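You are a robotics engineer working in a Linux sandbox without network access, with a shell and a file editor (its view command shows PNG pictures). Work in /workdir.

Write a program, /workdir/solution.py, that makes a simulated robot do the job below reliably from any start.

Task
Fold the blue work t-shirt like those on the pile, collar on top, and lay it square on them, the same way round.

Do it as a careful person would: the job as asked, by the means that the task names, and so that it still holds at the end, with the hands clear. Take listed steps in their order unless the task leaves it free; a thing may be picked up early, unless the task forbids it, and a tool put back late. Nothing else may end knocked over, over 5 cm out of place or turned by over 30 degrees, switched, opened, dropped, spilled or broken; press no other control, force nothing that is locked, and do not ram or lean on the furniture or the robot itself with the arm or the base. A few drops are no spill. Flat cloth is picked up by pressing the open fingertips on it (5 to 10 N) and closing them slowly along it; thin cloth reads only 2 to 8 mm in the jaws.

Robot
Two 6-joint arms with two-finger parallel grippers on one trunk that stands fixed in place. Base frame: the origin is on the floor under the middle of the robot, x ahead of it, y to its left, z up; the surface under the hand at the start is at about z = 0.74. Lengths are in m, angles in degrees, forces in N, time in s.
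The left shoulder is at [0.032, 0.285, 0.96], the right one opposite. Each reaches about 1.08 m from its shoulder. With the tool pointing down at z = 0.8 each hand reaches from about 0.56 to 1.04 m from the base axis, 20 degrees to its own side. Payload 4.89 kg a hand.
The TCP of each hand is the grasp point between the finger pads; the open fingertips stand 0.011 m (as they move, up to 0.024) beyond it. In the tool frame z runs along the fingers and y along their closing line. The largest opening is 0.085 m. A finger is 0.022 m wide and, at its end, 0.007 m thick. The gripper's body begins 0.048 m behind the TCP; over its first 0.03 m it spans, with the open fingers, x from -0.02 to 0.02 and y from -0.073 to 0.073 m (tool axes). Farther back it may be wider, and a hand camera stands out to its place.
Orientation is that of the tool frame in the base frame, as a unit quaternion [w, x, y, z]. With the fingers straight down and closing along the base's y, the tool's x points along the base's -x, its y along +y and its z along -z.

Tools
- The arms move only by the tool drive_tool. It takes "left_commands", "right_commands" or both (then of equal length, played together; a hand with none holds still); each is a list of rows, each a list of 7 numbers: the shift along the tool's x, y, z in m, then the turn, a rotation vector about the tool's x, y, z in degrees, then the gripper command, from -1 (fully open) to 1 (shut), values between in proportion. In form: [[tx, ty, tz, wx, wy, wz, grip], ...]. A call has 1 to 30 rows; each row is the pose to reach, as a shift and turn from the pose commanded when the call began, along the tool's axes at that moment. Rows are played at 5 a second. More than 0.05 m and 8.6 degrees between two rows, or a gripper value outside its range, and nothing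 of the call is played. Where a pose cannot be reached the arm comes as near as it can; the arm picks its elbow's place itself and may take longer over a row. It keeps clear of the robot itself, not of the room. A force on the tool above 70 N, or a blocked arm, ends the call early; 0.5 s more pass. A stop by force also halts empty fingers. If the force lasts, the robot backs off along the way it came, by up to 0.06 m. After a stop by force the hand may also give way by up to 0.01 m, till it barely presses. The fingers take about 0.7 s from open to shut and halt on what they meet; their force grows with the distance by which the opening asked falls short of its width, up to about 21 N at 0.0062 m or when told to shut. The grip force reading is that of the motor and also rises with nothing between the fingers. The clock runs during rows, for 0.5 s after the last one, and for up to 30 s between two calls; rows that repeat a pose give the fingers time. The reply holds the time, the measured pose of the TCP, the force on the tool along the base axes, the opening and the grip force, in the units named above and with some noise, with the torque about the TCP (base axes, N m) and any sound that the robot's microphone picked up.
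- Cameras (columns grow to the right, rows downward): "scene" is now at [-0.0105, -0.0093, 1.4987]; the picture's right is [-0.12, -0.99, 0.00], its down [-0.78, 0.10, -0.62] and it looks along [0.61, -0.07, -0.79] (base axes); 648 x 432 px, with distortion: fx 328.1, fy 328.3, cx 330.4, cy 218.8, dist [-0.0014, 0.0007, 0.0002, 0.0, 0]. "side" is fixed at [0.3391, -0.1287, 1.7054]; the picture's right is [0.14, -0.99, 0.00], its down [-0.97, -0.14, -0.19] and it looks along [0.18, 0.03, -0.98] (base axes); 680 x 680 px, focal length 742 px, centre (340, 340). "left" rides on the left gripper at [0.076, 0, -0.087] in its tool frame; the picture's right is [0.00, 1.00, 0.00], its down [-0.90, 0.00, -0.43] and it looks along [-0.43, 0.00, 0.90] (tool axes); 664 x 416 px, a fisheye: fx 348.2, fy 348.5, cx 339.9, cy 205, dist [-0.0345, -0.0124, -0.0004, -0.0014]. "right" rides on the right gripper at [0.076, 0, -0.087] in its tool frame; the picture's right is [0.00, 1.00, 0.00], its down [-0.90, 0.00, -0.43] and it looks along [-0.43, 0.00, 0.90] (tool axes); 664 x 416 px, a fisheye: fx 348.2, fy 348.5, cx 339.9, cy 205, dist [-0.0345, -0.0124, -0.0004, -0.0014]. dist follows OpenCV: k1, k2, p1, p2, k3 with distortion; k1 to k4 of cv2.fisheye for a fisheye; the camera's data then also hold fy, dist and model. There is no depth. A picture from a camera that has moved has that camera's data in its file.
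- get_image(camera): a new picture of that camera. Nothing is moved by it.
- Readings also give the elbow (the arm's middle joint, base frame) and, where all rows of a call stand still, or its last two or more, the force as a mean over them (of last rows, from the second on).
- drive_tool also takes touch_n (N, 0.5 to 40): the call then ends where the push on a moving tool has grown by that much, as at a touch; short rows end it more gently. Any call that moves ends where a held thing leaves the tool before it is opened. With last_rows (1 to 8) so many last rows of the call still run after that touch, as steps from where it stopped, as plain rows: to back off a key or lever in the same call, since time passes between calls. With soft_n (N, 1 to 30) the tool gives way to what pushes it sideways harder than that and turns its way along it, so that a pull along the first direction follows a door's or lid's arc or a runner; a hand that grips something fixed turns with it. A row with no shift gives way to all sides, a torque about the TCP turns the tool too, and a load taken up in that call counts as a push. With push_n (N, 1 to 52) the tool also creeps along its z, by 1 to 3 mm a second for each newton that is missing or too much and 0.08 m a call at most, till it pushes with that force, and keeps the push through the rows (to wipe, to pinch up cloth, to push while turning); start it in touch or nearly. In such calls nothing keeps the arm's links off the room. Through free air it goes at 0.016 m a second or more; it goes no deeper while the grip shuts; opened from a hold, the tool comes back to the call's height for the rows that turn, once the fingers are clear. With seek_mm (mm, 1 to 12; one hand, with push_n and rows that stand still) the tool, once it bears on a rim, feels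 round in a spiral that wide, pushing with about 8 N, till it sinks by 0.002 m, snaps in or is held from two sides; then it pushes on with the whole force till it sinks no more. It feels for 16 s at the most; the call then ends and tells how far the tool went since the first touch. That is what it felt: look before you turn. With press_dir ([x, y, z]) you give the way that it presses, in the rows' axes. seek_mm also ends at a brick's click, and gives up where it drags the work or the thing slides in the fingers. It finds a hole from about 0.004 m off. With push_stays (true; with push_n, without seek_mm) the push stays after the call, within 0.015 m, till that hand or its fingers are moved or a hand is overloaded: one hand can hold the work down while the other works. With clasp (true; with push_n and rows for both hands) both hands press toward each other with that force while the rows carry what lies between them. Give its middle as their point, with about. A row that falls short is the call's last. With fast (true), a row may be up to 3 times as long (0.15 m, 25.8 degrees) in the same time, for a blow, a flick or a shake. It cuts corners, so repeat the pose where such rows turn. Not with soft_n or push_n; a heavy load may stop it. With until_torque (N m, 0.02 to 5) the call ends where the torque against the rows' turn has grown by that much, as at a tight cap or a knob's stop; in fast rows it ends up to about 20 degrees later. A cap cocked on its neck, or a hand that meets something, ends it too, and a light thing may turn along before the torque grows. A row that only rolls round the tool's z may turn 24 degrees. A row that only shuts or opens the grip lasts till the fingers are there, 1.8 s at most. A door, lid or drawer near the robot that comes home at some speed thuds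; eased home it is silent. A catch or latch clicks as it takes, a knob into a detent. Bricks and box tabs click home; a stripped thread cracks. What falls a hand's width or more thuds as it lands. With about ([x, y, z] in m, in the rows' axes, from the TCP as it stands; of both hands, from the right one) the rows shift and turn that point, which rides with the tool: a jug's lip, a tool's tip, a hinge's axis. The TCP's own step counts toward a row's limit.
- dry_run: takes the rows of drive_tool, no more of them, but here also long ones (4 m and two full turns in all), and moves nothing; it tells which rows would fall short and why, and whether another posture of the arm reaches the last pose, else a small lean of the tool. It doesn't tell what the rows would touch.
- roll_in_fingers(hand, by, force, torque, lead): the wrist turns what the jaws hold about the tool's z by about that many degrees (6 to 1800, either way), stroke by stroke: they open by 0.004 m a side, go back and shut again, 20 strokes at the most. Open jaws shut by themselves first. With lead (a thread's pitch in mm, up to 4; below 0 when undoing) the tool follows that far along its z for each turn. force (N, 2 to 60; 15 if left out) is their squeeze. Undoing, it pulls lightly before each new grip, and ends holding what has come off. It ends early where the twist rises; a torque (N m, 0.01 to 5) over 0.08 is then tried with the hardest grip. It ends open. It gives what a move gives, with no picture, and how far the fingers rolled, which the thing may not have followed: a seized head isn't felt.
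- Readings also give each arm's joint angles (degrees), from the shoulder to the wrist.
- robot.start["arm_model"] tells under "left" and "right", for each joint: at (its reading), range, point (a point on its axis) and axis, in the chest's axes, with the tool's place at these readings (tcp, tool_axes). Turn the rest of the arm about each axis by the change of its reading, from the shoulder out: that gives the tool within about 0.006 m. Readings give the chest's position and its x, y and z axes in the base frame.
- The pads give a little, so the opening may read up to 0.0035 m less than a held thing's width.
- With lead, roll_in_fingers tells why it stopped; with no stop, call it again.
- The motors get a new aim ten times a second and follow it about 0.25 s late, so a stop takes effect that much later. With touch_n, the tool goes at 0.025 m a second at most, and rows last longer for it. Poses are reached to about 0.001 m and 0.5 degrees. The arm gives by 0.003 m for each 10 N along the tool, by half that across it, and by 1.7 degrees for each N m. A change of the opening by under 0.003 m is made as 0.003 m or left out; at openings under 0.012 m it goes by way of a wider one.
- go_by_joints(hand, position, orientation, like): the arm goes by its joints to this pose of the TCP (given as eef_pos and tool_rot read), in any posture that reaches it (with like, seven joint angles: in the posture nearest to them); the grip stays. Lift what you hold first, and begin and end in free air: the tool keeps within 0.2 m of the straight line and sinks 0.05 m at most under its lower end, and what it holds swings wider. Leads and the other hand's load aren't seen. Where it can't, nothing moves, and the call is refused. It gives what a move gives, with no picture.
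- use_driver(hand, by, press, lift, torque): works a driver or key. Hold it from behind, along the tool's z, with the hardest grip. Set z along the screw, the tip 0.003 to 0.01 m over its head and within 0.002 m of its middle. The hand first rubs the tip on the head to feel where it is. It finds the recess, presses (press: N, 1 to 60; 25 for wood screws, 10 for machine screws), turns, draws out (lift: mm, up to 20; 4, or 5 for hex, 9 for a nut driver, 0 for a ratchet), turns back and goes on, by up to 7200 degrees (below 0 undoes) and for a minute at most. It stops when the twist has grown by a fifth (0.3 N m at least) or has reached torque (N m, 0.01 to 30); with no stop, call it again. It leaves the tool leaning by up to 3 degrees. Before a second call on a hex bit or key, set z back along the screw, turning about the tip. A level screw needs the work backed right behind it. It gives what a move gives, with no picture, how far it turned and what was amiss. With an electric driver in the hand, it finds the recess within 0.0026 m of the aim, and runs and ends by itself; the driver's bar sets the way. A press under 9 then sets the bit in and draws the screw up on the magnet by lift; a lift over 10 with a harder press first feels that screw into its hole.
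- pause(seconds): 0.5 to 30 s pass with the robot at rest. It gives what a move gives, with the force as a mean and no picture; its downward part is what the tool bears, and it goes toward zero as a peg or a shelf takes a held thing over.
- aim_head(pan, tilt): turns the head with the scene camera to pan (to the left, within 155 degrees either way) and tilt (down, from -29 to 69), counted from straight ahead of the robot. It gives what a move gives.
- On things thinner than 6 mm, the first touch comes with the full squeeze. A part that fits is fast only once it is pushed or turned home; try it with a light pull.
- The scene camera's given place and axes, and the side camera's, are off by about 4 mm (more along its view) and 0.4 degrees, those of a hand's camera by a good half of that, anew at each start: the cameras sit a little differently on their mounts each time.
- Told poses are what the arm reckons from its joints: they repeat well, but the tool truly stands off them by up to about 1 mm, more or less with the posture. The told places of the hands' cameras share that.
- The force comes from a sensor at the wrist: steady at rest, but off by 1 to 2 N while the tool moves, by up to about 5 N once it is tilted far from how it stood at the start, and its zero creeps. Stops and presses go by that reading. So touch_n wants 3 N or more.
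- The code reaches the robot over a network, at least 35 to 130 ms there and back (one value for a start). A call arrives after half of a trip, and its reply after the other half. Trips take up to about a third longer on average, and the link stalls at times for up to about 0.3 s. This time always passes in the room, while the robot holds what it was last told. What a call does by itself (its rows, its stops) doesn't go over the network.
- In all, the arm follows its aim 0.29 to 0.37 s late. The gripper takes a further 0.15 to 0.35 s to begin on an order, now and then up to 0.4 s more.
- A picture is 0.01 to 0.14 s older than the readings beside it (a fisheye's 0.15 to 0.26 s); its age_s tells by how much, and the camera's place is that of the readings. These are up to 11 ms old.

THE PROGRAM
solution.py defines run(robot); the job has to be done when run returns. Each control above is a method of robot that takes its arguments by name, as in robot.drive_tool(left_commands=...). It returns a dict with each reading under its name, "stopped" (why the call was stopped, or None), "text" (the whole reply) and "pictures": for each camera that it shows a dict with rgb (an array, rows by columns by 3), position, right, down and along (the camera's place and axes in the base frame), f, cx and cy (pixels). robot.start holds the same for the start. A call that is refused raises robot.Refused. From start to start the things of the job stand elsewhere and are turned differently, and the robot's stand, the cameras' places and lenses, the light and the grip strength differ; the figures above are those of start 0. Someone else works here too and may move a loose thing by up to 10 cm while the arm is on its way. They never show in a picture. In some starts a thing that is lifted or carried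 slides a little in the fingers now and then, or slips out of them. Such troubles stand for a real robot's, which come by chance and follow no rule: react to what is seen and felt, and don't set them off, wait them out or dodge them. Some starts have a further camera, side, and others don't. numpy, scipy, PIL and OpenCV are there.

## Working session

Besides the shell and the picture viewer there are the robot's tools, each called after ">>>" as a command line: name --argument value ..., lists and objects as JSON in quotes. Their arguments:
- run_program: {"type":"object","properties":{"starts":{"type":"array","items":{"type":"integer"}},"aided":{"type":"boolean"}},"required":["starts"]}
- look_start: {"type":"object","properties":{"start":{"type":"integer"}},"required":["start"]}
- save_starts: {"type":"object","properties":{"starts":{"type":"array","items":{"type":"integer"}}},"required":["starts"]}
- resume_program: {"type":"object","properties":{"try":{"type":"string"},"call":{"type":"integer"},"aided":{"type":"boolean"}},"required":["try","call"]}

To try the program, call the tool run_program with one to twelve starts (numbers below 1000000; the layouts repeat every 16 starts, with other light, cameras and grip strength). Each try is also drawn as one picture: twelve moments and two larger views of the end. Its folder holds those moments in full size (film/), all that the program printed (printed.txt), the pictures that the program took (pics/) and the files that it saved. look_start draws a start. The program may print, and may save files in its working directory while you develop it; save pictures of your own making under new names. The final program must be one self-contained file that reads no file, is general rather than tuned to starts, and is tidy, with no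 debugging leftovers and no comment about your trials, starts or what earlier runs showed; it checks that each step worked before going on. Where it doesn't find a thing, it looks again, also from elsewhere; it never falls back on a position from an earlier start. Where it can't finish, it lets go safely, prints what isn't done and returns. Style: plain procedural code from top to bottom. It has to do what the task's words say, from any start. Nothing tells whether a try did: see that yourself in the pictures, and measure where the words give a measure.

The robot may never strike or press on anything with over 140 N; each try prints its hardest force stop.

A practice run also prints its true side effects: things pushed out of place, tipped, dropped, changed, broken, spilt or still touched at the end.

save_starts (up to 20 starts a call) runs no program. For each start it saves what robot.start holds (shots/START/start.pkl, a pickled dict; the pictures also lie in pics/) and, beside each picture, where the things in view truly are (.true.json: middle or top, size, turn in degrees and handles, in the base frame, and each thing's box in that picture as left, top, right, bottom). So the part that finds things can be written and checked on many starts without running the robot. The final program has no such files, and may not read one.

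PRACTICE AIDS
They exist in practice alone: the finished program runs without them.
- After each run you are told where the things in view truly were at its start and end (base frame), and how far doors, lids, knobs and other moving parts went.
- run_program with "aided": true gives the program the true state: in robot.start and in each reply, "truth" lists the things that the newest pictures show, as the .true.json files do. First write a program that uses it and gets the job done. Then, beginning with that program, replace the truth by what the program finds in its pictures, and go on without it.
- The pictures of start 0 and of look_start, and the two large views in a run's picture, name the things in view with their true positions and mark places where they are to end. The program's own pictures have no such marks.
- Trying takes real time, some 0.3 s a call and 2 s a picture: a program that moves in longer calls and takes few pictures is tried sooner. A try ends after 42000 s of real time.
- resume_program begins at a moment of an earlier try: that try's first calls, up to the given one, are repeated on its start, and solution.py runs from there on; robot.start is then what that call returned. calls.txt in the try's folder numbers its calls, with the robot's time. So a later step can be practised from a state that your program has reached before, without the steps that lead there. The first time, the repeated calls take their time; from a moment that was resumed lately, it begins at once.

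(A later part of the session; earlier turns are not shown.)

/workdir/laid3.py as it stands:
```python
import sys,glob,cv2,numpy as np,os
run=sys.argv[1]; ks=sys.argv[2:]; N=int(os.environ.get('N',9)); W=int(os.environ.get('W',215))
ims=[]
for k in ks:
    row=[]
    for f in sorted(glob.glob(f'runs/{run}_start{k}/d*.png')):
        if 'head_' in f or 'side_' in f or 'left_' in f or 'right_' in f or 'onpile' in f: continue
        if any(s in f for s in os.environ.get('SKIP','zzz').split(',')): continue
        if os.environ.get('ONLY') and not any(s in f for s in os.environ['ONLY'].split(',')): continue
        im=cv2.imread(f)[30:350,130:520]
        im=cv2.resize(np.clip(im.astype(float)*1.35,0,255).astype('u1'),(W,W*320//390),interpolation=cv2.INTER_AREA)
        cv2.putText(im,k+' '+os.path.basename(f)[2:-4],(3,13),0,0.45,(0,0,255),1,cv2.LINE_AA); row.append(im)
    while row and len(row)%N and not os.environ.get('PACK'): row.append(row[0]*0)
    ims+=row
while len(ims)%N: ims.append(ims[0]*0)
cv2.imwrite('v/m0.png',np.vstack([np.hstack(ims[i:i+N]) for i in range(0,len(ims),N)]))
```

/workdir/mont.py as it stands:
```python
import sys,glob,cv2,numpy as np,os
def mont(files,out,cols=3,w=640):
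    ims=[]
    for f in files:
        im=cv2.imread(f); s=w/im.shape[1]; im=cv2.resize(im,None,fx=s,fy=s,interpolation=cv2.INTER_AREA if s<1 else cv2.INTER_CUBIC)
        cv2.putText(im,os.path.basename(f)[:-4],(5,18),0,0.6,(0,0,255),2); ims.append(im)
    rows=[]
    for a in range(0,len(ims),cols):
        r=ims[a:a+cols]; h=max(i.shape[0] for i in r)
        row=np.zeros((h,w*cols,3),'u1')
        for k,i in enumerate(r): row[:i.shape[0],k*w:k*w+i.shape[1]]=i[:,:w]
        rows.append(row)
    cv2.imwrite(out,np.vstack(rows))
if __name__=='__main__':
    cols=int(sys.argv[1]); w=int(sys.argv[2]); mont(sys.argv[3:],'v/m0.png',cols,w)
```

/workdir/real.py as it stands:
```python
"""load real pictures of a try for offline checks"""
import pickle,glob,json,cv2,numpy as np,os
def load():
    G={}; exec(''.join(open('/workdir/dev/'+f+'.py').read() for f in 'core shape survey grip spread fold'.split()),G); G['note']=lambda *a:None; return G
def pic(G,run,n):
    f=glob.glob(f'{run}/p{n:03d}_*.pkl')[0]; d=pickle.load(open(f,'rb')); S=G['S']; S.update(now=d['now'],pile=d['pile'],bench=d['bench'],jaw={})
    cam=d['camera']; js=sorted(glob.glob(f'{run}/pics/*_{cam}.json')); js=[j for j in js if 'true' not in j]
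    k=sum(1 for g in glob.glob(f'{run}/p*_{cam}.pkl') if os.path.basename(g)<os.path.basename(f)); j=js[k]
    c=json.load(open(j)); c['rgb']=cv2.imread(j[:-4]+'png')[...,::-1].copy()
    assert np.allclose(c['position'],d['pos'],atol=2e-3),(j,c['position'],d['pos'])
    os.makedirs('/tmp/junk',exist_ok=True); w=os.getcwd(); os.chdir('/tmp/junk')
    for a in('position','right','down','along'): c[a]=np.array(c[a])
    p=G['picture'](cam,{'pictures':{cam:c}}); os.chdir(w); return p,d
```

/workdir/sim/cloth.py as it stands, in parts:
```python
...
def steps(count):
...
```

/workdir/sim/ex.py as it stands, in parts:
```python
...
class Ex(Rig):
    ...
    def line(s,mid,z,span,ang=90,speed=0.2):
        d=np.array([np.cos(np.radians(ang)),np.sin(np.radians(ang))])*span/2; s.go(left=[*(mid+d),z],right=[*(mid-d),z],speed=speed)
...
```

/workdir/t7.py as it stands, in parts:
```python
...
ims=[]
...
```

```bash
cd /workdir && N=9 W=222 python3 laid3.py 017 0 1 2 3 5 6; for k in 0 1 2 3 5 6 7 8 9 11 13 14; do echo $k $(grep -h "^hanging\|^hem?\|^side" runs/017_start$k/log.txt | awk '{if ($1=="hanging") printf "%.2f/%.2f ", $2,$4; else if ($1=="side") printf "(side %s %s %s %s %s) ", $10,$11,$12,$13,$15; else printf "(%s) ", $0}'); done
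```

```text
0 0.63/0.00 0.28/0.60 0.54/0.41 0.49/0.65 0.50/0.65 (hem? 0.368 0.003 0.027) 0.63/0.36 0.41/0.60 (side [1.053, -4.428, 0.272, -1.466] False) 0.71/0.00 0.51/0.74
1 0.69/0.00 0.40/0.70 0.53/0.56 0.62/0.58 0.42/0.79 0.55/0.74 (hem? 0.367 0.002 0.012) 0.82/0.00 0.43/0.82
2 0.69/0.00 0.34/0.68 0.64/0.44 (hem? 0.39 0.007 0.022) 0.64/0.40 0.31/0.74 0.38/0.69 0.70/0.47 0.42/0.63 (side [0.913, -4.61, 0.949, -0.717] True) 0.62/0.00 0.46/0.64
3 0.70/0.00 0.40/0.69 0.52/0.59 0.63/0.56 0.42/0.82 0.51/0.72 (hem? 0.468 0.002 0.009) 0.62/0.47 0.51/0.67 (side [0.463, -1.068, 0.3, -0.501] False)
5 0.74/0.00 0.36/0.71 0.70/0.46 (hem? 0.396 0.003 0.029) 0.68/0.41 0.49/0.66 (side [0.272, -4.977, 0.231, -1.23] False) 0.74/0.00 0.46/0.74 0.60/0.54
6 0.71/0.00 0.39/0.70 0.55/0.56 (hem? 0.37 0.003 0.016) 0.63/0.37 0.37/0.72 0.63/0.47 0.43/0.78 0.64/0.57
7 0.63/0.00 0.39/0.61 0.62/0.52 (hem? 0.447 0.003 0.01) 0.67/0.46 0.52/0.64 (side [0.427, -1.258, 0.139, -0.468] False) 0.80/0.00 0.43/0.79
8 0.76/0.00 0.50/0.72 0.52/0.71 (hem? 0.45 0.003 0.014) 0.86/0.00 0.37/0.81 0.87/0.00 0.34/0.81 0.43/0.57
9 0.77/0.00 0.48/0.76 (hem? 0.378 0.003 0.033) 0.64/0.42 0.44/0.79 0.62/0.57 0.50/0.72 (hem? 0.46 0.004 0.012) 0.60/0.48 0.48/0.66 (side [0.704, 0.185, 0.054, -0.564] True) 0.48/0.67 (side [0.591, 0.476, 0.429, -0.125] False)
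11 0.71/0.00 0.43/0.74 0.51/0.63 (hem? 0.432 0.003 0.014) 0.71/0.00 0.32/0.72 0.70/0.32 0.42/0.80 0.56/0.58 0.50/0.70 (hem? 0.461 0.002 0.011)
13 0.80/0.00 0.33/0.70 0.76/0.00 0.40/0.75 0.65/0.50 0.50/0.73 (hem? 0.46 0.003 0.015) 0.60/0.46 0.51/0.65 (side [0.749, -1.225, 0.325, -0.601] True) 0.54/0.68 (side [0.633, -1.589, 1.52, 0.163] False)
14 0.78/0.00 0.30/0.79 0.63/0.43 0.45/0.76 0.60/0.58 0.49/0.71 (hem? 0.462 0.004 0.017) 0.64/0.46 0.51/0.65 (side [0.597, -0.337, 0.072, -0.303] False)
```

View /workdir/v/m0.png

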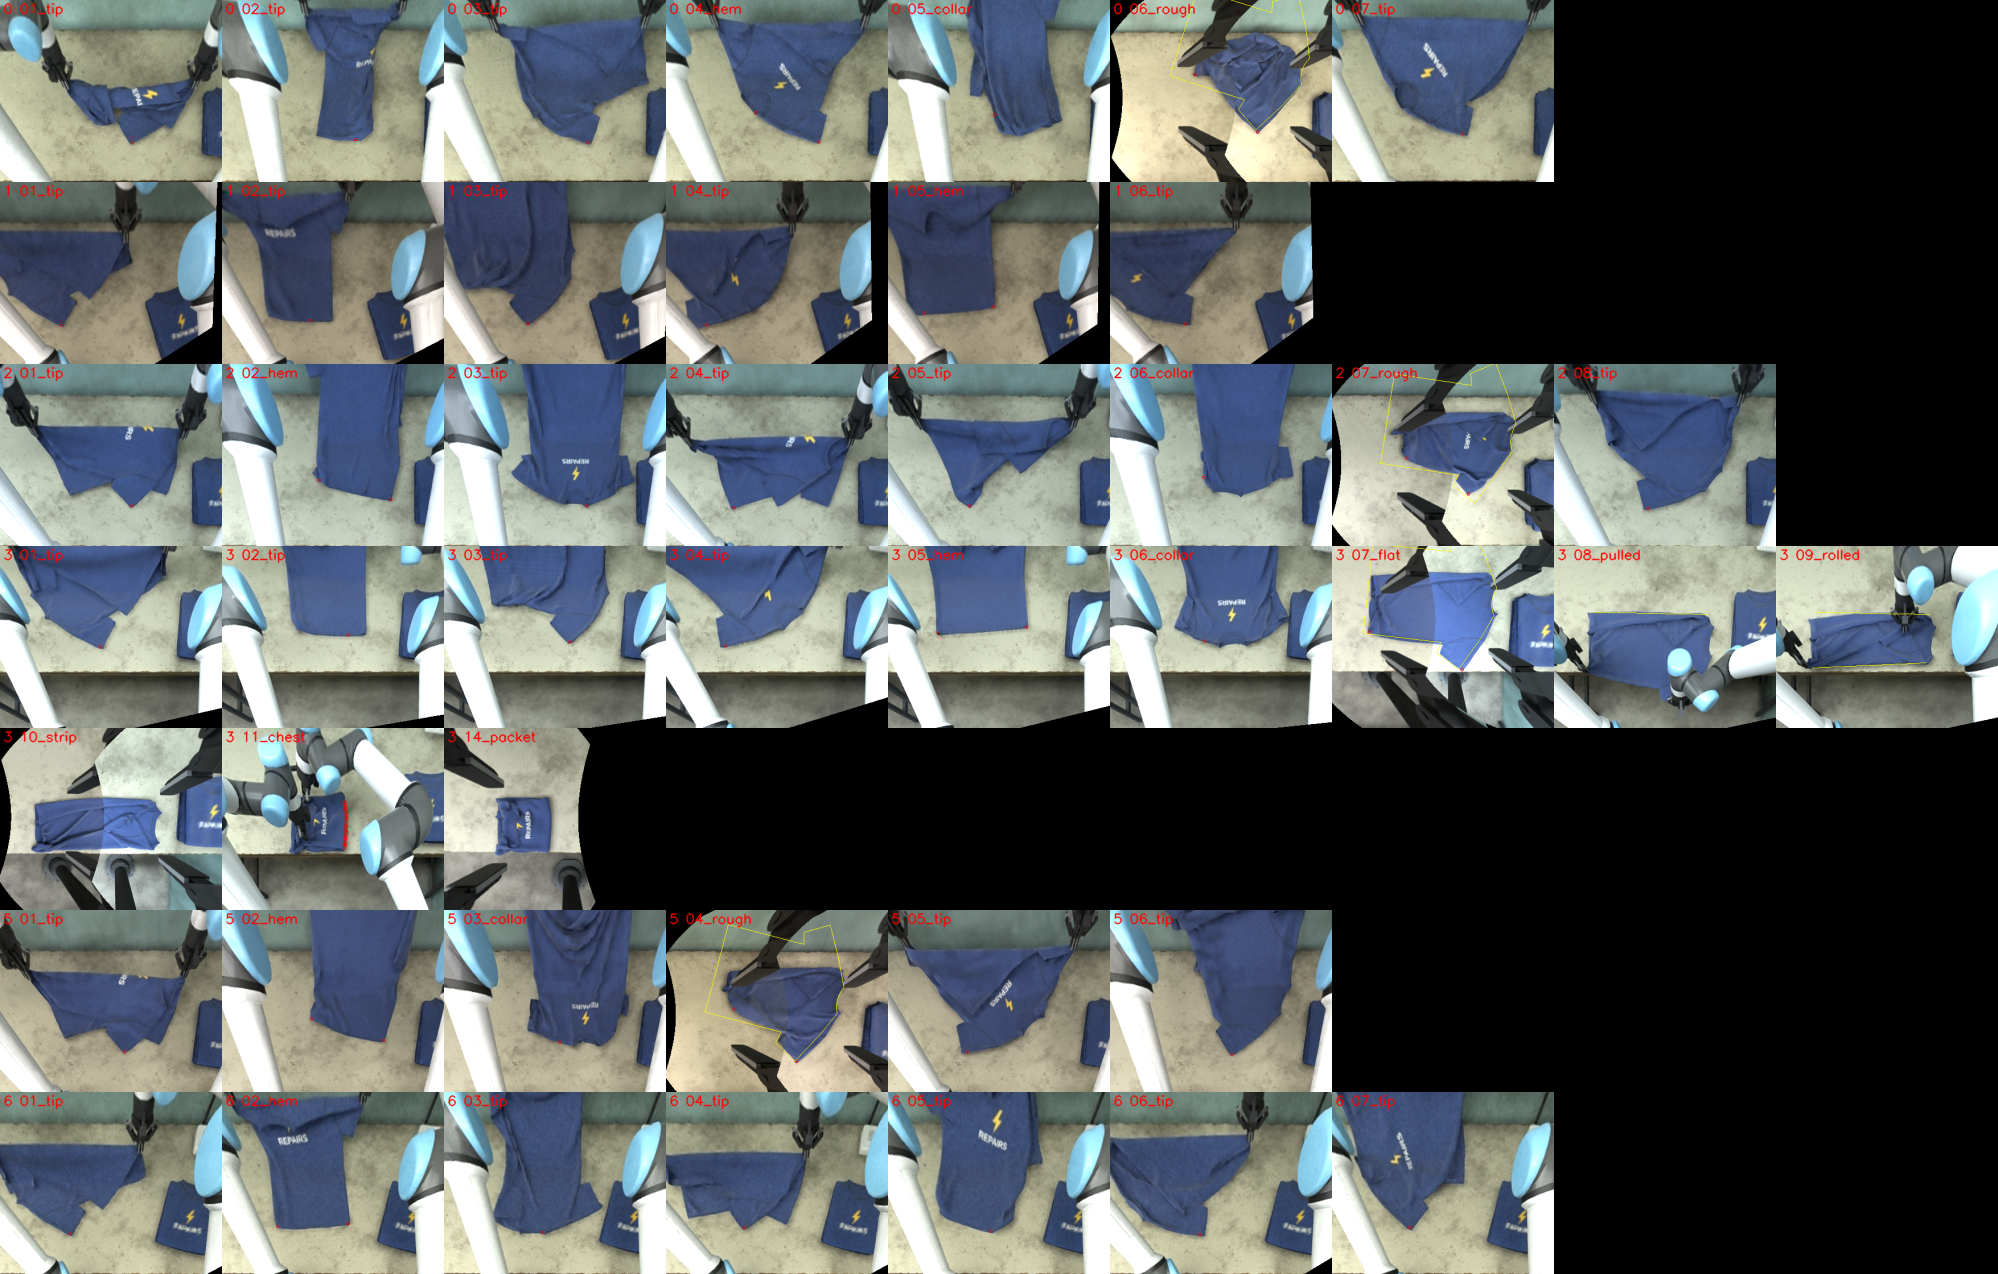

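```bash
cd /workdir && N=9 W=222 python3 laid3.py 017 7 8 9 11 13 14
```

```text
(no output)
```

View /workdir/v/m0.png

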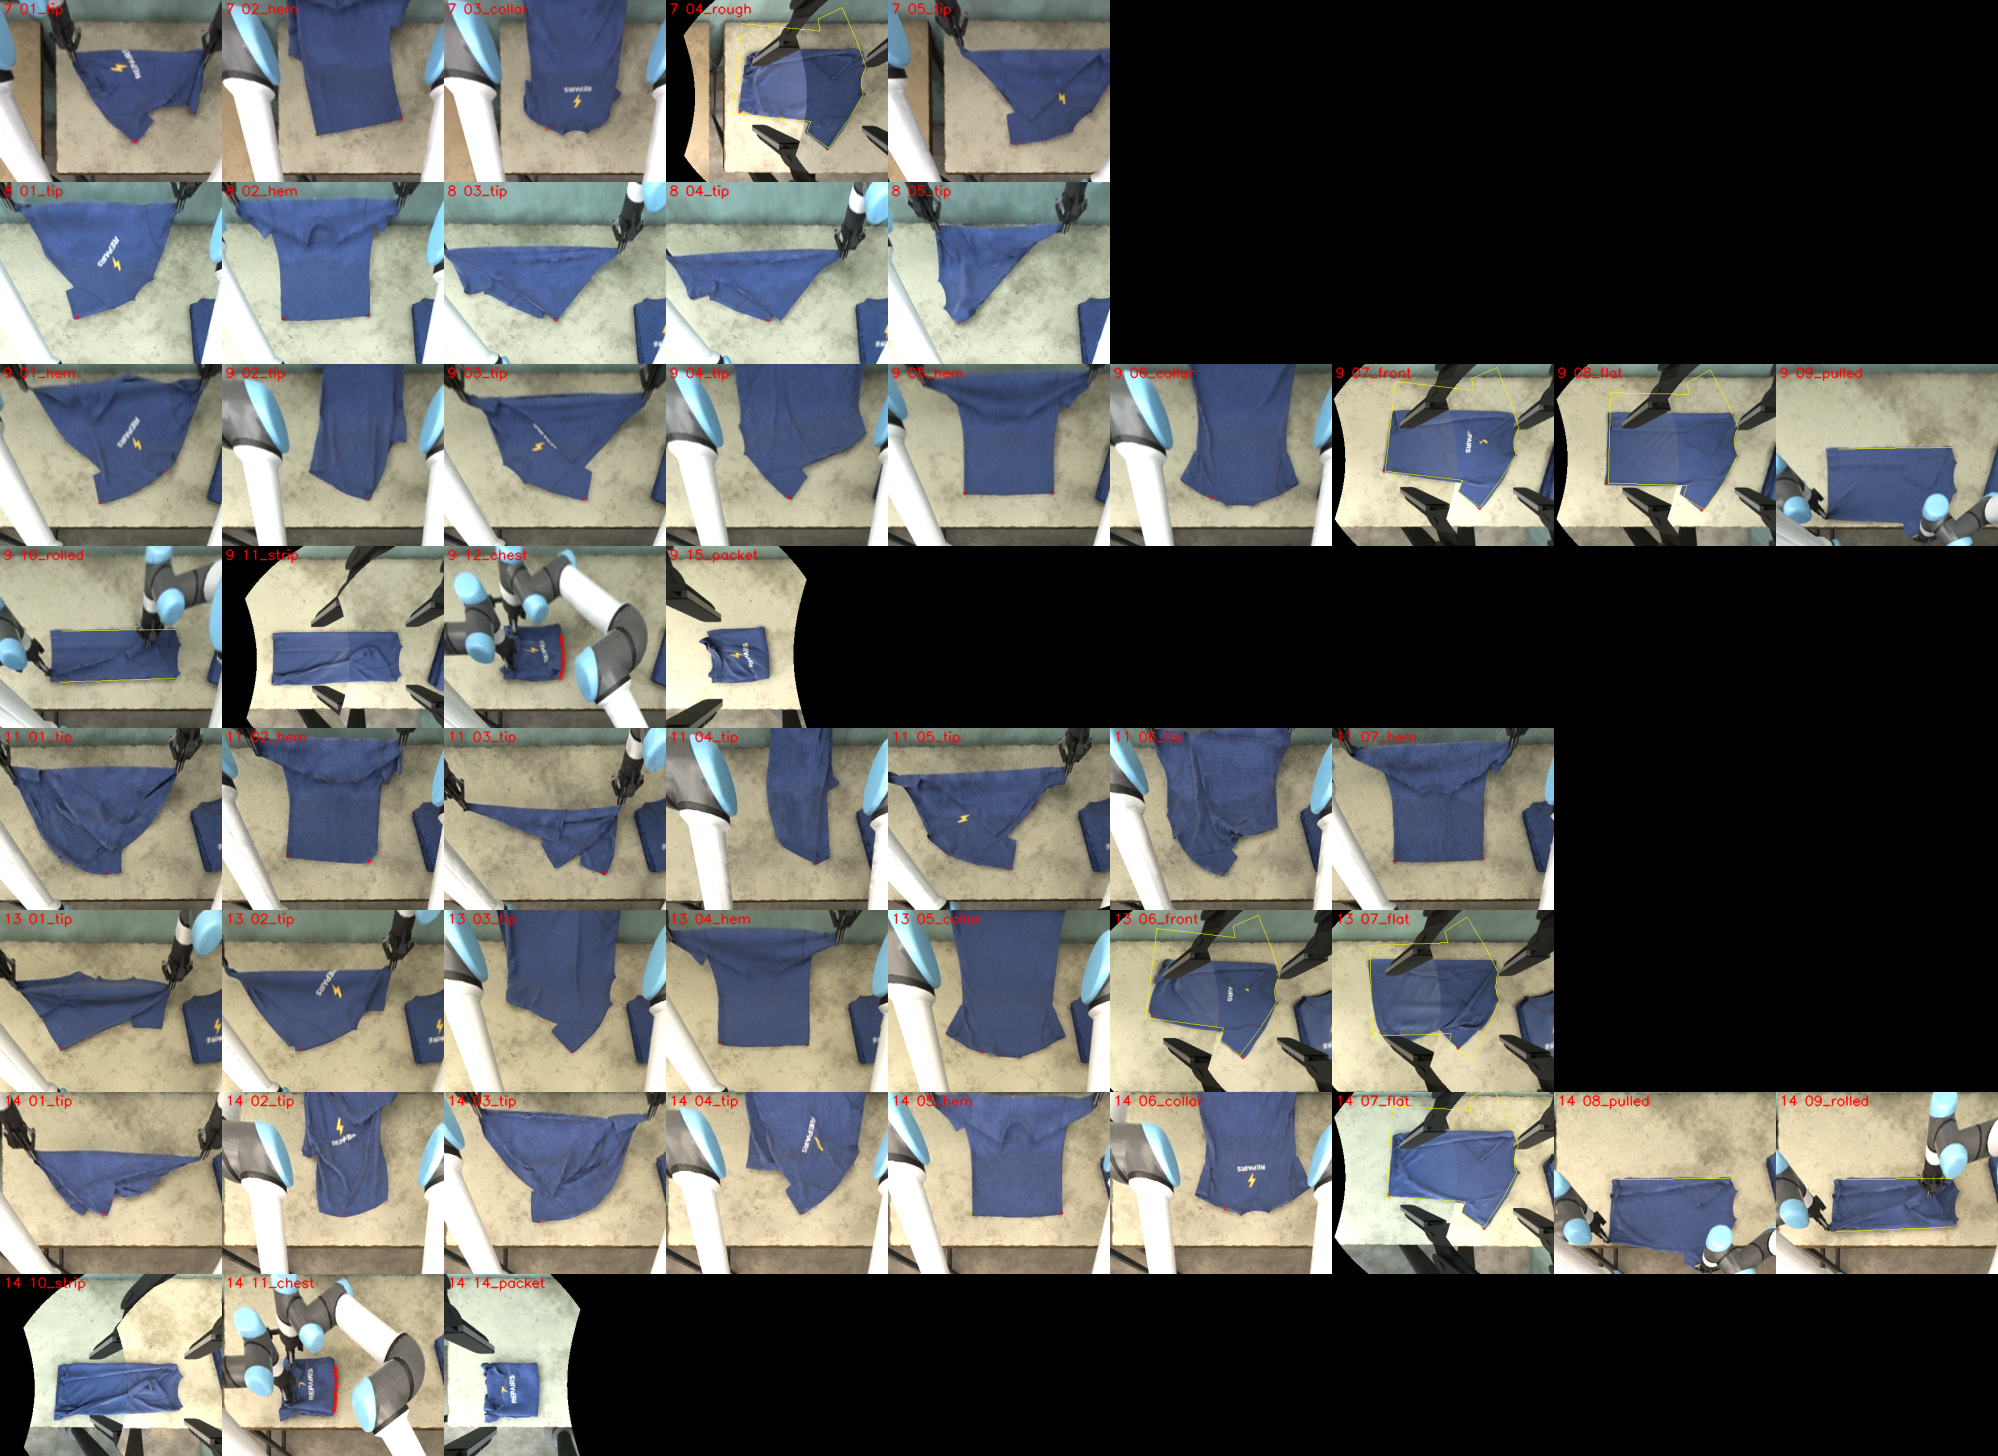

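```bash
cd /workdir && ls runs/017_start9/ | grep "^d"; grep -v "   pic" runs/017_start9/log.txt | sed -n '/^side.*False/,$p' | cut -c1-250
```

```text
d001_hem.png
d002_tip.png
d003_tip.png
d004_tip.png
d005_hem.png
d006_collar.png
d007_front.png
d008_flat.png
d009_pulled.png
d010_rolled.png
d011_strip.png
d012_chest.png
d013_head_chest.png
d014_side_chest.png
d015_packet.png
d016_head_over.png
d017_side_over.png
d018_left_over.png
d019_right_over.png
d020_head_down.png
d021_side_down.png
d022_onpile.png
d023_head_trouble.png
d024_side_trouble.png
side [0.801, -0.27, 88.496] guess [0.787, -0.28, 90.0] faults [0.591, 0.476, 0.429, -0.125] face False
t=216.3 n=9 real=2 | l [0.577 0.425 0.882] F[0.0, 0.4, 0.5] w=0.0452 | r [ 0.438 -0.08   0.881] F[0.2, 0.1, 0.0] w=0.0449
   truth right [[0.581, 0.426, 0.742], [0.852, 0.398, 0.753], [0.742, -0.138, 0.748], [0.451, -0.102, 0.741]] [0.794, -0.256, 0.742] 0.77 0.763
   truth left [[0.581, 0.426, 0.742], [0.852, 0.398, 0.753], [0.742, -0.138, 0.748], [0.451, -0.102, 0.741]] [0.794, -0.256, 0.742] 0.77 0.763
target right [0.438, -0.08] [1.0, -0.026] 0.04 -> [0.458, -0.08] [0.997, 0.081]
target left [0.576, 0.425] [0.688, -0.725] 0.04 -> [0.586, 0.412] [0.705, -0.709]
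t=218.2 n=5 real=13 | l [0.587 0.412 0.764] F[-1.7, 1.5, 7.1] w=0.0405 | r [ 0.458 -0.08   0.765] F[-1.4, 0.5, 8.2] w=0.0408
t=220.4 n=2 real=46 | l [0.587 0.412 0.766] F[-1.3, 0.2, 10.6] w=0.0041 | r [ 0.458 -0.08   0.766] F[-0.3, 1.7, 13.8] w=0.0048
t=222.4 n=7 real=34 | l [0.388 0.422 0.777] F[-1.0, 0.5, -0.5] w=0.0037 | r [ 0.259 -0.08   0.776] F[0.3, 0.2, -0.3] w=0.0037
   truth scene [[0.383, 0.428, 0.764], [0.649, 0.411, 0.754], [0.547, -0.119, 0.748], [0.251, -0.088, 0.746]] [0.601, -0.235, 0.742] 0.76 0.771
far fold [0.764, 0.071] 90.778 fit [0.602, -0.265, 88.496] whole 0.178 0.45
t=227.5 n=15 real=49 | l [0.506 0.426 0.792] F[-0.8, 0.2, 0.0] w=0.0037 | r [ 0.649 -0.077  0.798] F[-0.6, 0.4, 0.1] w=0.0037
   truth scene [[0.502, 0.431, 0.779], [0.65, 0.411, 0.754], [0.548, -0.119, 0.747], [0.641, -0.084, 0.767]] [0.601, -0.235, 0.742] 0.51 0.789
near fold [0.5, 0.076] 92.222 more -0.01 -0.01
t=228.4 n=1 real=13 | l [0.496 0.424 0.779] F[-0.1, -0.1, 0.6] w=0.0037 | r [ 0.639 -0.076  0.783] F[0.1, -0.1, 0.8] w=0.0037
t=230.7 n=5 real=27 | l [0.496 0.424 0.819] F[-0.5, 0.6, -0.2] w=0.0296 | r [ 0.639 -0.076  0.823] F[-0.4, 0.2, -0.3] w=0.0303
t=233.1 n=9 real=2 | l [0.619 0.386 1.01 ] F[-0.5, 0.6, 0.4] w=0.0847 | r [ 0.626 -0.104  1.01 ] F[-0.3, 0.1, 0.0] w=0.0853
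   truth right [[0.49, 0.433, 0.755], [0.65, 0.411, 0.754], [0.548, -0.119, 0.747], [0.633, -0.086, 0.755]] [0.601, -0.235, 0.742] 0.51 0.776
   truth left [[0.49, 0.433, 0.755], [0.65, 0.411, 0.754], [0.548, -0.119, 0.747], [0.633, -0.086, 0.755]] [0.601, -0.235, 0.742] 0.51 0.776
strip side 1 [(0.07, 0.134), (0.12, 0.133), (0.16, 0.13), (0.21, 0.132), (0.25, 0.132), (0.3, 0.133), (0.54, 0.144), (0.58, 0.145), (0.62, 0.142)]
strip side -1 [(0.07, -0.129), (0.12, -0.128), (0.16, -0.13), (0.21, -0.13), (0.25, -0.131), (0.3, -0.131), (0.53, -0.131), (0.57, -0.133), (0.6, -0.134)]
strip [0.628, -0.249, 91.27] length 0.678 width 0.267
t=236.8 n=10 real=2 | l [ 0.522 -0.223  0.885] F[-0.7, -0.1, 0.2] w=0.0449 | r [ 0.732 -0.229  0.881] F[-0.3, 0.1, 0.1] w=0.0452
   truth left [[0.49, 0.433, 0.755], [0.65, 0.411, 0.754], [0.548, -0.119, 0.747], [0.633, -0.086, 0.755]] [0.601, -0.235, 0.742] 0.51 0.776
   truth right [[0.49, 0.433, 0.755], [0.65, 0.411, 0.754], [0.548, -0.119, 0.747], [0.633, -0.086, 0.755]] [0.601, -0.235, 0.742] 0.51 0.776
target left [0.523, -0.234] [-0.022, 1.0] 0 -> [0.523, -0.222] [-0.022, 1.0]
target right [0.731, -0.229] [-0.022, 1.0] 0 -> [0.731, -0.211] [-0.022, 1.0]
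t=238.7 n=5 real=9 | l [ 0.524 -0.211  0.768] F[-0.5, 1.4, 7.5] w=0.036 | r [ 0.732 -0.211  0.766] F[-1.4, -0.7, 6.7] w=0.0367
t=240.9 n=5 real=28 | l [ 0.54  -0.209  0.769] F[-3.1, 0.5, 10.6] w=0.0031 | r [ 0.714 -0.212  0.767] F[2.0, -0.1, 10.7] w=0.0048
chest [0.627, -0.217] 0.173 pull 0.08 [np.float64(0.08), np.float64(0.1), np.float64(0.12000000000000001), np.float64(0.13999999999999999), np.float64(0.16), np.float64(0.18), np.float64(0.19999999999999998), np.float64(0.22), np.float64(0.24), np.fl
t=247.7 n=25 real=96 | l [0.524 0.305 0.805] F[-0.4, 0.0, 0.4] w=0.0027 | r [0.705 0.307 0.797] F[-0.3, -0.8, 0.6] w=0.0044
   truth scene [[0.521, 0.386, 0.766], [0.669, 0.361, 0.752], [0.556, 0.26, 0.764], [0.63, 0.135, 0.745]] [0.588, 0.295, 0.772] 0.25 0.804
waist fold 0.254 [0.295, 0.295, 0.295, 0.294, 0.294, 0.291, 0.289, 0.288, 0.289, 0.291, 0.287, 0.287, 0.286, 0.286, 0.286, 0.289, 0.288, 0.288, 0.291, 0.29, 0.292, 0.293, 0.293, 0.292, 0.295, 0.298, 0.301, 0.304, 0.309] more 0.1
   truth scene [[0.521, 0.386, 0.766], [0.669, 0.361, 0.752], [0.556, 0.26, 0.764], [0.63, 0.134, 0.745]] [0.588, 0.295, 0.771] 0.25 0.804
t=249.9 n=6 real=35 | l [0.527 0.405 0.776] F[-0.2, -3.8, 11.5] w=0.0024 | r [0.689 0.399 0.773] F[1.4, -5.1, 17.9] w=0.0044
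t=252.2 n=5 real=35 | l [0.509 0.404 0.81 ] F[-0.7, 0.3, -0.4] w=0.0357 | r [0.707 0.4   0.801] F[1.4, 0.3, 1.2] w=0.0354
t=255.7 n=13 real=22 | l [0.509 0.404 0.81 ] F[-0.8, 0.4, 0.1] w=0.0357 | r [ 0.416 -0.398  1.049] F[-0.1, 0.2, 0.3] w=0.0452
t=259.5 n=16 real=2 | l [0.618 0.17  1.12 ] F[-0.4, 1.2, 0.5] w=0.0847 | r [ 0.416 -0.398  1.049] F[-0.3, 0.4, 0.0] w=0.0452
   truth left [[0.523, 0.469, 0.754], [0.66, 0.456, 0.746], [0.557, 0.349, 0.764], [0.639, 0.229, 0.745]] [0.592, 0.397, 0.762] 0.25 0.812
packet [0.629, 0.325, 94.722] [0.617, 0.26, 91.27] length 0.331 width 0.277
t=261.1 n=4 real=1 | l [0.618 0.17  1.12 ] F[-0.5, 1.4, 0.5] w=0.0847 | r [ 0.445 -0.52   1.14 ] F[-0.3, 0.4, 0.2] w=0.0853
   truth right [[0.523, 0.469, 0.754], [0.66, 0.456, 0.746], [0.557, 0.349, 0.764], [0.639, 0.229, 0.745]] [0.592, 0.397, 0.762] 0.25 0.812
pile seen [0.613, -0.566, -14.657] 0.268 [([0.607, -0.564, 0.769], -14.0), ([0.622, -0.558, 0.749], -17.0)]
t=264.7 n=10 real=2 | l [0.618 0.17  1.12 ] F[-0.8, 0.5, 0.0] w=0.0847 | r [ 0.565 -0.75   0.824] F[0.1, 0.3, 0.5] w=0.0802
t=267.9 n=13 real=4 | l [0.618 0.169 1.12 ] F[-0.4, 0.7, -0.2] w=0.0847 | r [ 0.624 -0.56   0.758] F[-0.1, -1.5, 0.2] w=0.0802
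t=269.6 n=5 real=1 | l [0.618 0.169 1.119] F[-0.2, 0.5, -0.1] w=0.0847 | r [ 0.628 -0.599  0.912] F[-0.3, 0.2, -0.2] w=0.0802
t=272.0 n=9 real=1 | l [0.618 0.169 1.12 ] F[-0.7, 0.4, -0.4] w=0.0847 | r [ 0.442 -0.42   1.14 ] F[0.0, -0.1, 0.4] w=0.0853
   truth right [[0.523, 0.469, 0.754], [0.66, 0.456, 0.746], [0.557, 0.349, 0.764], [0.639, 0.229, 0.745]] [0.592, 0.397, 0.762] 0.25 0.812
pile seen [0.613, -0.409, 5.467] 0.261 [([0.605, -0.407, 0.769], 6.0), ([0.621, -0.402, 0.749], 3.0)]
t=276.1 n=11 real=2 | l [0.534 0.158 0.884] F[-0.2, 0.4, 0.2] w=0.0449 | r [0.75  0.17  0.884] F[-0.5, 0.0, 0.3] w=0.0452
   truth left [[0.523, 0.469, 0.754], [0.66, 0.456, 0.746], [0.557, 0.349, 0.764], [0.639, 0.229, 0.745]] [0.592, 0.397, 0.762] 0.25 0.812
   truth right [[0.523, 0.469, 0.754], [0.66, 0.456, 0.746], [0.557, 0.349, 0.764], [0.639, 0.229, 0.745]] [0.592, 0.397, 0.762] 0.25 0.812
target left [0.535, 0.151] [-0.082, 0.997] 0 -> [0.533, 0.174] [-0.082, 0.997]
target right [0.75, 0.169] [-0.082, 0.997] 0 -> [0.748, 0.193] [-0.082, 0.997]
t=278.2 n=5 real=19 | l [0.536 0.178 0.771] F[0.5, 0.8, 11.9] w=0.0411 | r [0.748 0.19  0.771] F[-1.1, 0.5, 9.3] w=0.0405
t=279.9 n=5 real=28 | l [0.552 0.18  0.773] F[-2.7, 2.1, 23.1] w=0.0068 | r [0.731 0.187 0.771] F[2.9, 0.0, 11.4] w=0.0048
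waist grip [0.635, 0.263] 5.002 0.179 {'left': 89.5409685113093, 'right': -90.30601421198844} 0.308
t=287.5 n=30 real=92 | l [ 0.668 -0.072  1.144] F[-0.7, 0.6, -0.9] w=0.0048 | r [ 0.785 -0.218  1.147] F[-0.1, 0.0, -0.5] w=0.0024
t=291.4 n=12 real=42 | l [ 0.767 -0.287  1.144] F[-0.7, 0.3, -0.9] w=0.0048 | r [ 0.798 -0.486  1.154] F[0.0, -0.1, -0.4] w=0.0024
   truth scene [[0.815, -0.258, 0.799], [0.756, -0.532, 0.794], [0.801, -0.474, 0.829], [0.765, -0.366, 0.907]] [0.856, -0.302, 0.847] 0.11 1.148
   truth left [[0.815, -0.258, 0.8], [0.757, -0.533, 0.794], [0.802, -0.474, 0.829], [0.765, -0.366, 0.907]] [0.856, -0.302, 0.847] 0.11 1.148
   truth right [[0.815, -0.258, 0.8], [0.757, -0.533, 0.794], [0.802, -0.474, 0.829], [0.765, -0.366, 0.907]] [0.856, -0.302, 0.847] 0.11 1.148
t=298.7 n=20 real=71 | l [ 0.465 -0.333  0.816] F[1.8, 1.3, 3.1] w=0.0048 | r [ 0.482 -0.518  0.813] F[0.8, 0.2, 1.0] w=0.0024
   truth scene [[0.765, -0.248, 0.769], [0.74, -0.537, 0.773], [0.785, -0.489, 0.78], [0.668, -0.376, 0.784]] [0.767, -0.299, 0.788] 0.3 0.832
t=301.7 n=5 real=31 | l [ 0.462 -0.313  0.855] F[-0.4, 0.4, -0.2] w=0.0394 | r [ 0.484 -0.539  0.853] F[0.1, 0.0, -0.3] w=0.0405
t=305.1 n=13 real=7 | l [0.421 0.62  1.047] F[-0.9, 0.3, -0.4] w=0.0449 | r [ 0.484 -0.539  0.853] F[0.4, 0.0, 0.0] w=0.0405
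t=309.1 n=17 real=3 | l [0.422 0.62  1.047] F[-1.0, 0.5, 0.1] w=0.0449 | r [ 0.443 -0.426  1.14 ] F[-0.1, 0.0, -0.1] w=0.0853
   truth right [[0.765, -0.248, 0.769], [0.74, -0.537, 0.773], [0.785, -0.489, 0.779], [0.668, -0.376, 0.784]] [0.767, -0.299, 0.787] 0.3 0.83
t=311.9 n=10 real=2 | l [0.422 0.62  1.047] F[-0.5, 0.7, -0.2] w=0.0449 | r [ 0.596 -0.215  0.827] F[-1.1, 0.8, 0.0] w=0.0799
t=315.7 n=13 real=70 | l [0.422 0.62  1.047] F[-0.7, 0.4, 0.0] w=0.0449 | r [ 0.653 -0.41   0.765] F[-2.6, 8.2, 11.9] w=0.0823
   >> stopped in row 3 (right hand): the held thing left the tool; the commanded pose is now the measured one
t=316.8 n=5 real=21 | l [0.422 0.62  1.047] F[-0.1, 0.8, 0.1] w=0.0449 | r [ 0.661 -0.381  0.817] F[-0.9, 0.3, -0.8] w=0.0792
t=318.1 n=3 real=1 | l [0.422 0.62  1.047] F[-0.4, 0.5, 0.2] w=0.0449 | r [ 0.663 -0.372  0.916] F[-1.2, 0.3, -0.6] w=0.0792
t=320.7 n=10 real=2 | l [0.422 0.62  1.047] F[-0.3, 0.6, -0.4] w=0.0449 | r [ 0.45  -0.523  1.141] F[-0.3, 0.0, -0.1] w=0.0853
   truth right [[0.807, -0.457, 0.767], [0.699, -0.726, 0.771], [0.758, -0.692, 0.778], [0.679, -0.549, 0.784]] [0.796, -0.506, 0.785] 0.3 0.829
pile seen [0.615, -0.563, -12.308] 0.236 [([0.609, -0.56, 0.769], -11.0), ([0.626, -0.556, 0.749], -12.0)]
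t=322.0 n=3 real=1 | l [0.422 0.62  1.047] F[-0.4, 0.5, -0.1] w=0.0449 | r [ 0.449 -0.527  1.14 ] F[0.0, 0.4, 0.1] w=0.0853
   truth right [[0.807, -0.457, 0.767], [0.699, -0.726, 0.771], [0.758, -0.692, 0.778], [0.679, -0.549, 0.784]] [0.796, -0.506, 0.785] 0.3 0.829
pile seen [0.616, -0.562, -11.601] 0.231 [([0.609, -0.56, 0.769], -11.0), ([0.626, -0.556, 0.749], -12.0)]
t=323.4 n=3 real=1 | l [0.422 0.62  1.047] F[-0.7, 0.7, -0.4] w=0.0449 | r [ 0.45  -0.528  1.14 ] F[-0.3, 0.4, 0.1] w=0.0853
   truth right [[0.807, -0.457, 0.767], [0.699, -0.726, 0.771], [0.758, -0.692, 0.778], [0.679, -0.549, 0.784]] [0.796, -0.506, 0.785] 0.3 0.829
pile seen [0.616, -0.561, -11.966] 0.231 [([0.609, -0.56, 0.769], -11.0), ([0.626, -0.556, 0.749], -12.0)]
TROUBLE the pile cannot be made out
   truth scene [[0.807, -0.457, 0.767], [0.699, -0.726, 0.771], [0.758, -0.692, 0.778], [0.679, -0.549, 0.784]] [0.796, -0.506, 0.785] 0.3 0.829
t=326.9 n=3 real=1 | l [0.42 0.62 1.05] F[-0.4, 0.1, -0.3] w=0.0449 | r [ 0.42  -0.399  1.05 ] F[0.1, -0.1, 0.4] w=0.0452
```

```bash
cd /workdir && cat > crop.py <<'E'
import sys,glob,cv2,numpy as np,os,re
from real import *
# crop.py RUN K n1 n2 ... : metric top views (1 mm/px) of pictures around the cloth
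G=load(); ims=[]; a=sys.argv[1:]; W=int(os.environ.get('W',660)); C=int(os.environ.get('C',3)); Z=float(os.environ.get('Z',0.746)); SZ=float(os.environ.get('SZ',0.4))
for spec in a[1:]:
    k,n=map(int,spec.split(':')[:2]); p,d=pic(G,f'runs/{a[0]}_start{k}',n)
    c=np.array(d['truth']['centre'][:2]) if len(spec.split(':'))<3 else np.array(eval(spec.split(':')[2])); steps=np.linspace(SZ,-SZ,W); sx=steps[W//6:W-W//6] if not os.environ.get('SQ') else steps
    area=c+np.stack(np.meshgrid(sx,steps,indexing='ij'),-1); u,v,ok=G['project'](p,G['level'](area,Z))
    im=cv2.remap(p['rgb'][...,::-1].copy(),u.astype('f4'),v.astype('f4'),cv2.INTER_CUBIC); im=(255*(im/255.)**0.7).astype('u1')
    for g in np.arange(-2,2,0.1):
        i=int((c[0]+sx[0]-g)/(2*SZ)*W); j=int((c[1]+SZ-g)/(2*SZ)*W)
        if 0<=i<len(im): cv2.line(im,(0,i),(8,i),(0,0,255),1); cv2.putText(im,f'{g:.1f}',(10,i+4),0,0.35,(0,0,255),1)
        if 0<=j<W: cv2.line(im,(j,len(im)-8),(j,len(im)),(0,0,255),1); cv2.putText(im,f'{g:.1f}',(j-10,len(im)-10),0,0.35,(0,0,255),1)
    cv2.putText(im,f"{spec} {d['camera']} t={d['now']['time_s']:.0f}",(40,15),0,0.5,(0,0,255),1,cv2.LINE_AA); ims.append(im)
while len(ims)%C: ims.append(ims[0]*0)
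cv2.imwrite('v/m0.png',np.vstack([np.hstack(ims[i:i+C]) for i in range(0,len(ims),C)]))
E
for k in 3 9 14; do echo $k; grep "   pic\|^side\|^strip \[\|^packet\|^chest\|^waist\|^far\|^near" runs/017_start$k/log.txt | sed -n '/^side.*False/,$p' | cut -c1-20 | tr '\n' ';' | sed 's/   pic//g'; echo; done
```

```text
3
side [0.912, -0.162,; 35 right; 36 left; 37 scene;far fold [0.853, 0.1; 38 scene;near fold [0.578, 0.; 39 right; 40 left;strip [0.712, -0.152; 41 left; 42 right;chest [0.704, -0.084; 43 scene;waist fold 0.089 [0.; 44 scene; 45 left;packet [0.696, 0.277; 46 right; 47 right; 48 scene;
9
side [0.801, -0.27, ; 41 right; 42 left; 43 scene;far fold [0.764, 0.0; 44 scene;near fold [0.5, 0.07; 45 right; 46 left;strip [0.628, -0.249; 47 left; 48 right;chest [0.627, -0.217; 49 scene;waist fold 0.254 [0.; 50 scene; 51 left;packet [0.629, 0.325; 52 right; 53 right; 54 left; 55 right;waist grip [0.635, 0; 56 scene; 57 left; 58 right; 59 scene; 60 right; 61 right; 62 right; 63 right; 64 scene;
14
side [0.854, -0.28, ; 35 right; 36 left; 37 scene;far fold [0.749, 0.0; 38 scene;near fold [0.485, 0.; 39 right; 40 left;strip [0.61, -0.264,; 41 left; 42 right;chest [0.61, -0.21] ; 43 scene;waist fold 0.272 [0.; 44 scene; 45 left;packet [0.595, 0.342; 46 right; 47 right; 48 left; 49 right;waist grip [0.596, 0; 50 scene; 51 left; 52 right; 53 scene; 54 right; 55 right; 56 scene;
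```

```bash
cd /workdir && sed -i "s/c=np.array(d\['truth'\]\['centre'\]\[:2\])/c=np.array(d['truth']['centre'][:2])/" crop.py && SZ=0.38 python3 crop.py 017 9:43 9:44 9:45 9:46 9:49 9:51 14:39 14:43 14:45 && cp v/m0.png v/m1.png; python3 mont.py 3 660 runs/017_start9/d01[3467]* runs/017_start9/d01[89]* runs/017_start9/d02[012]*
```

```text
(no output)
```

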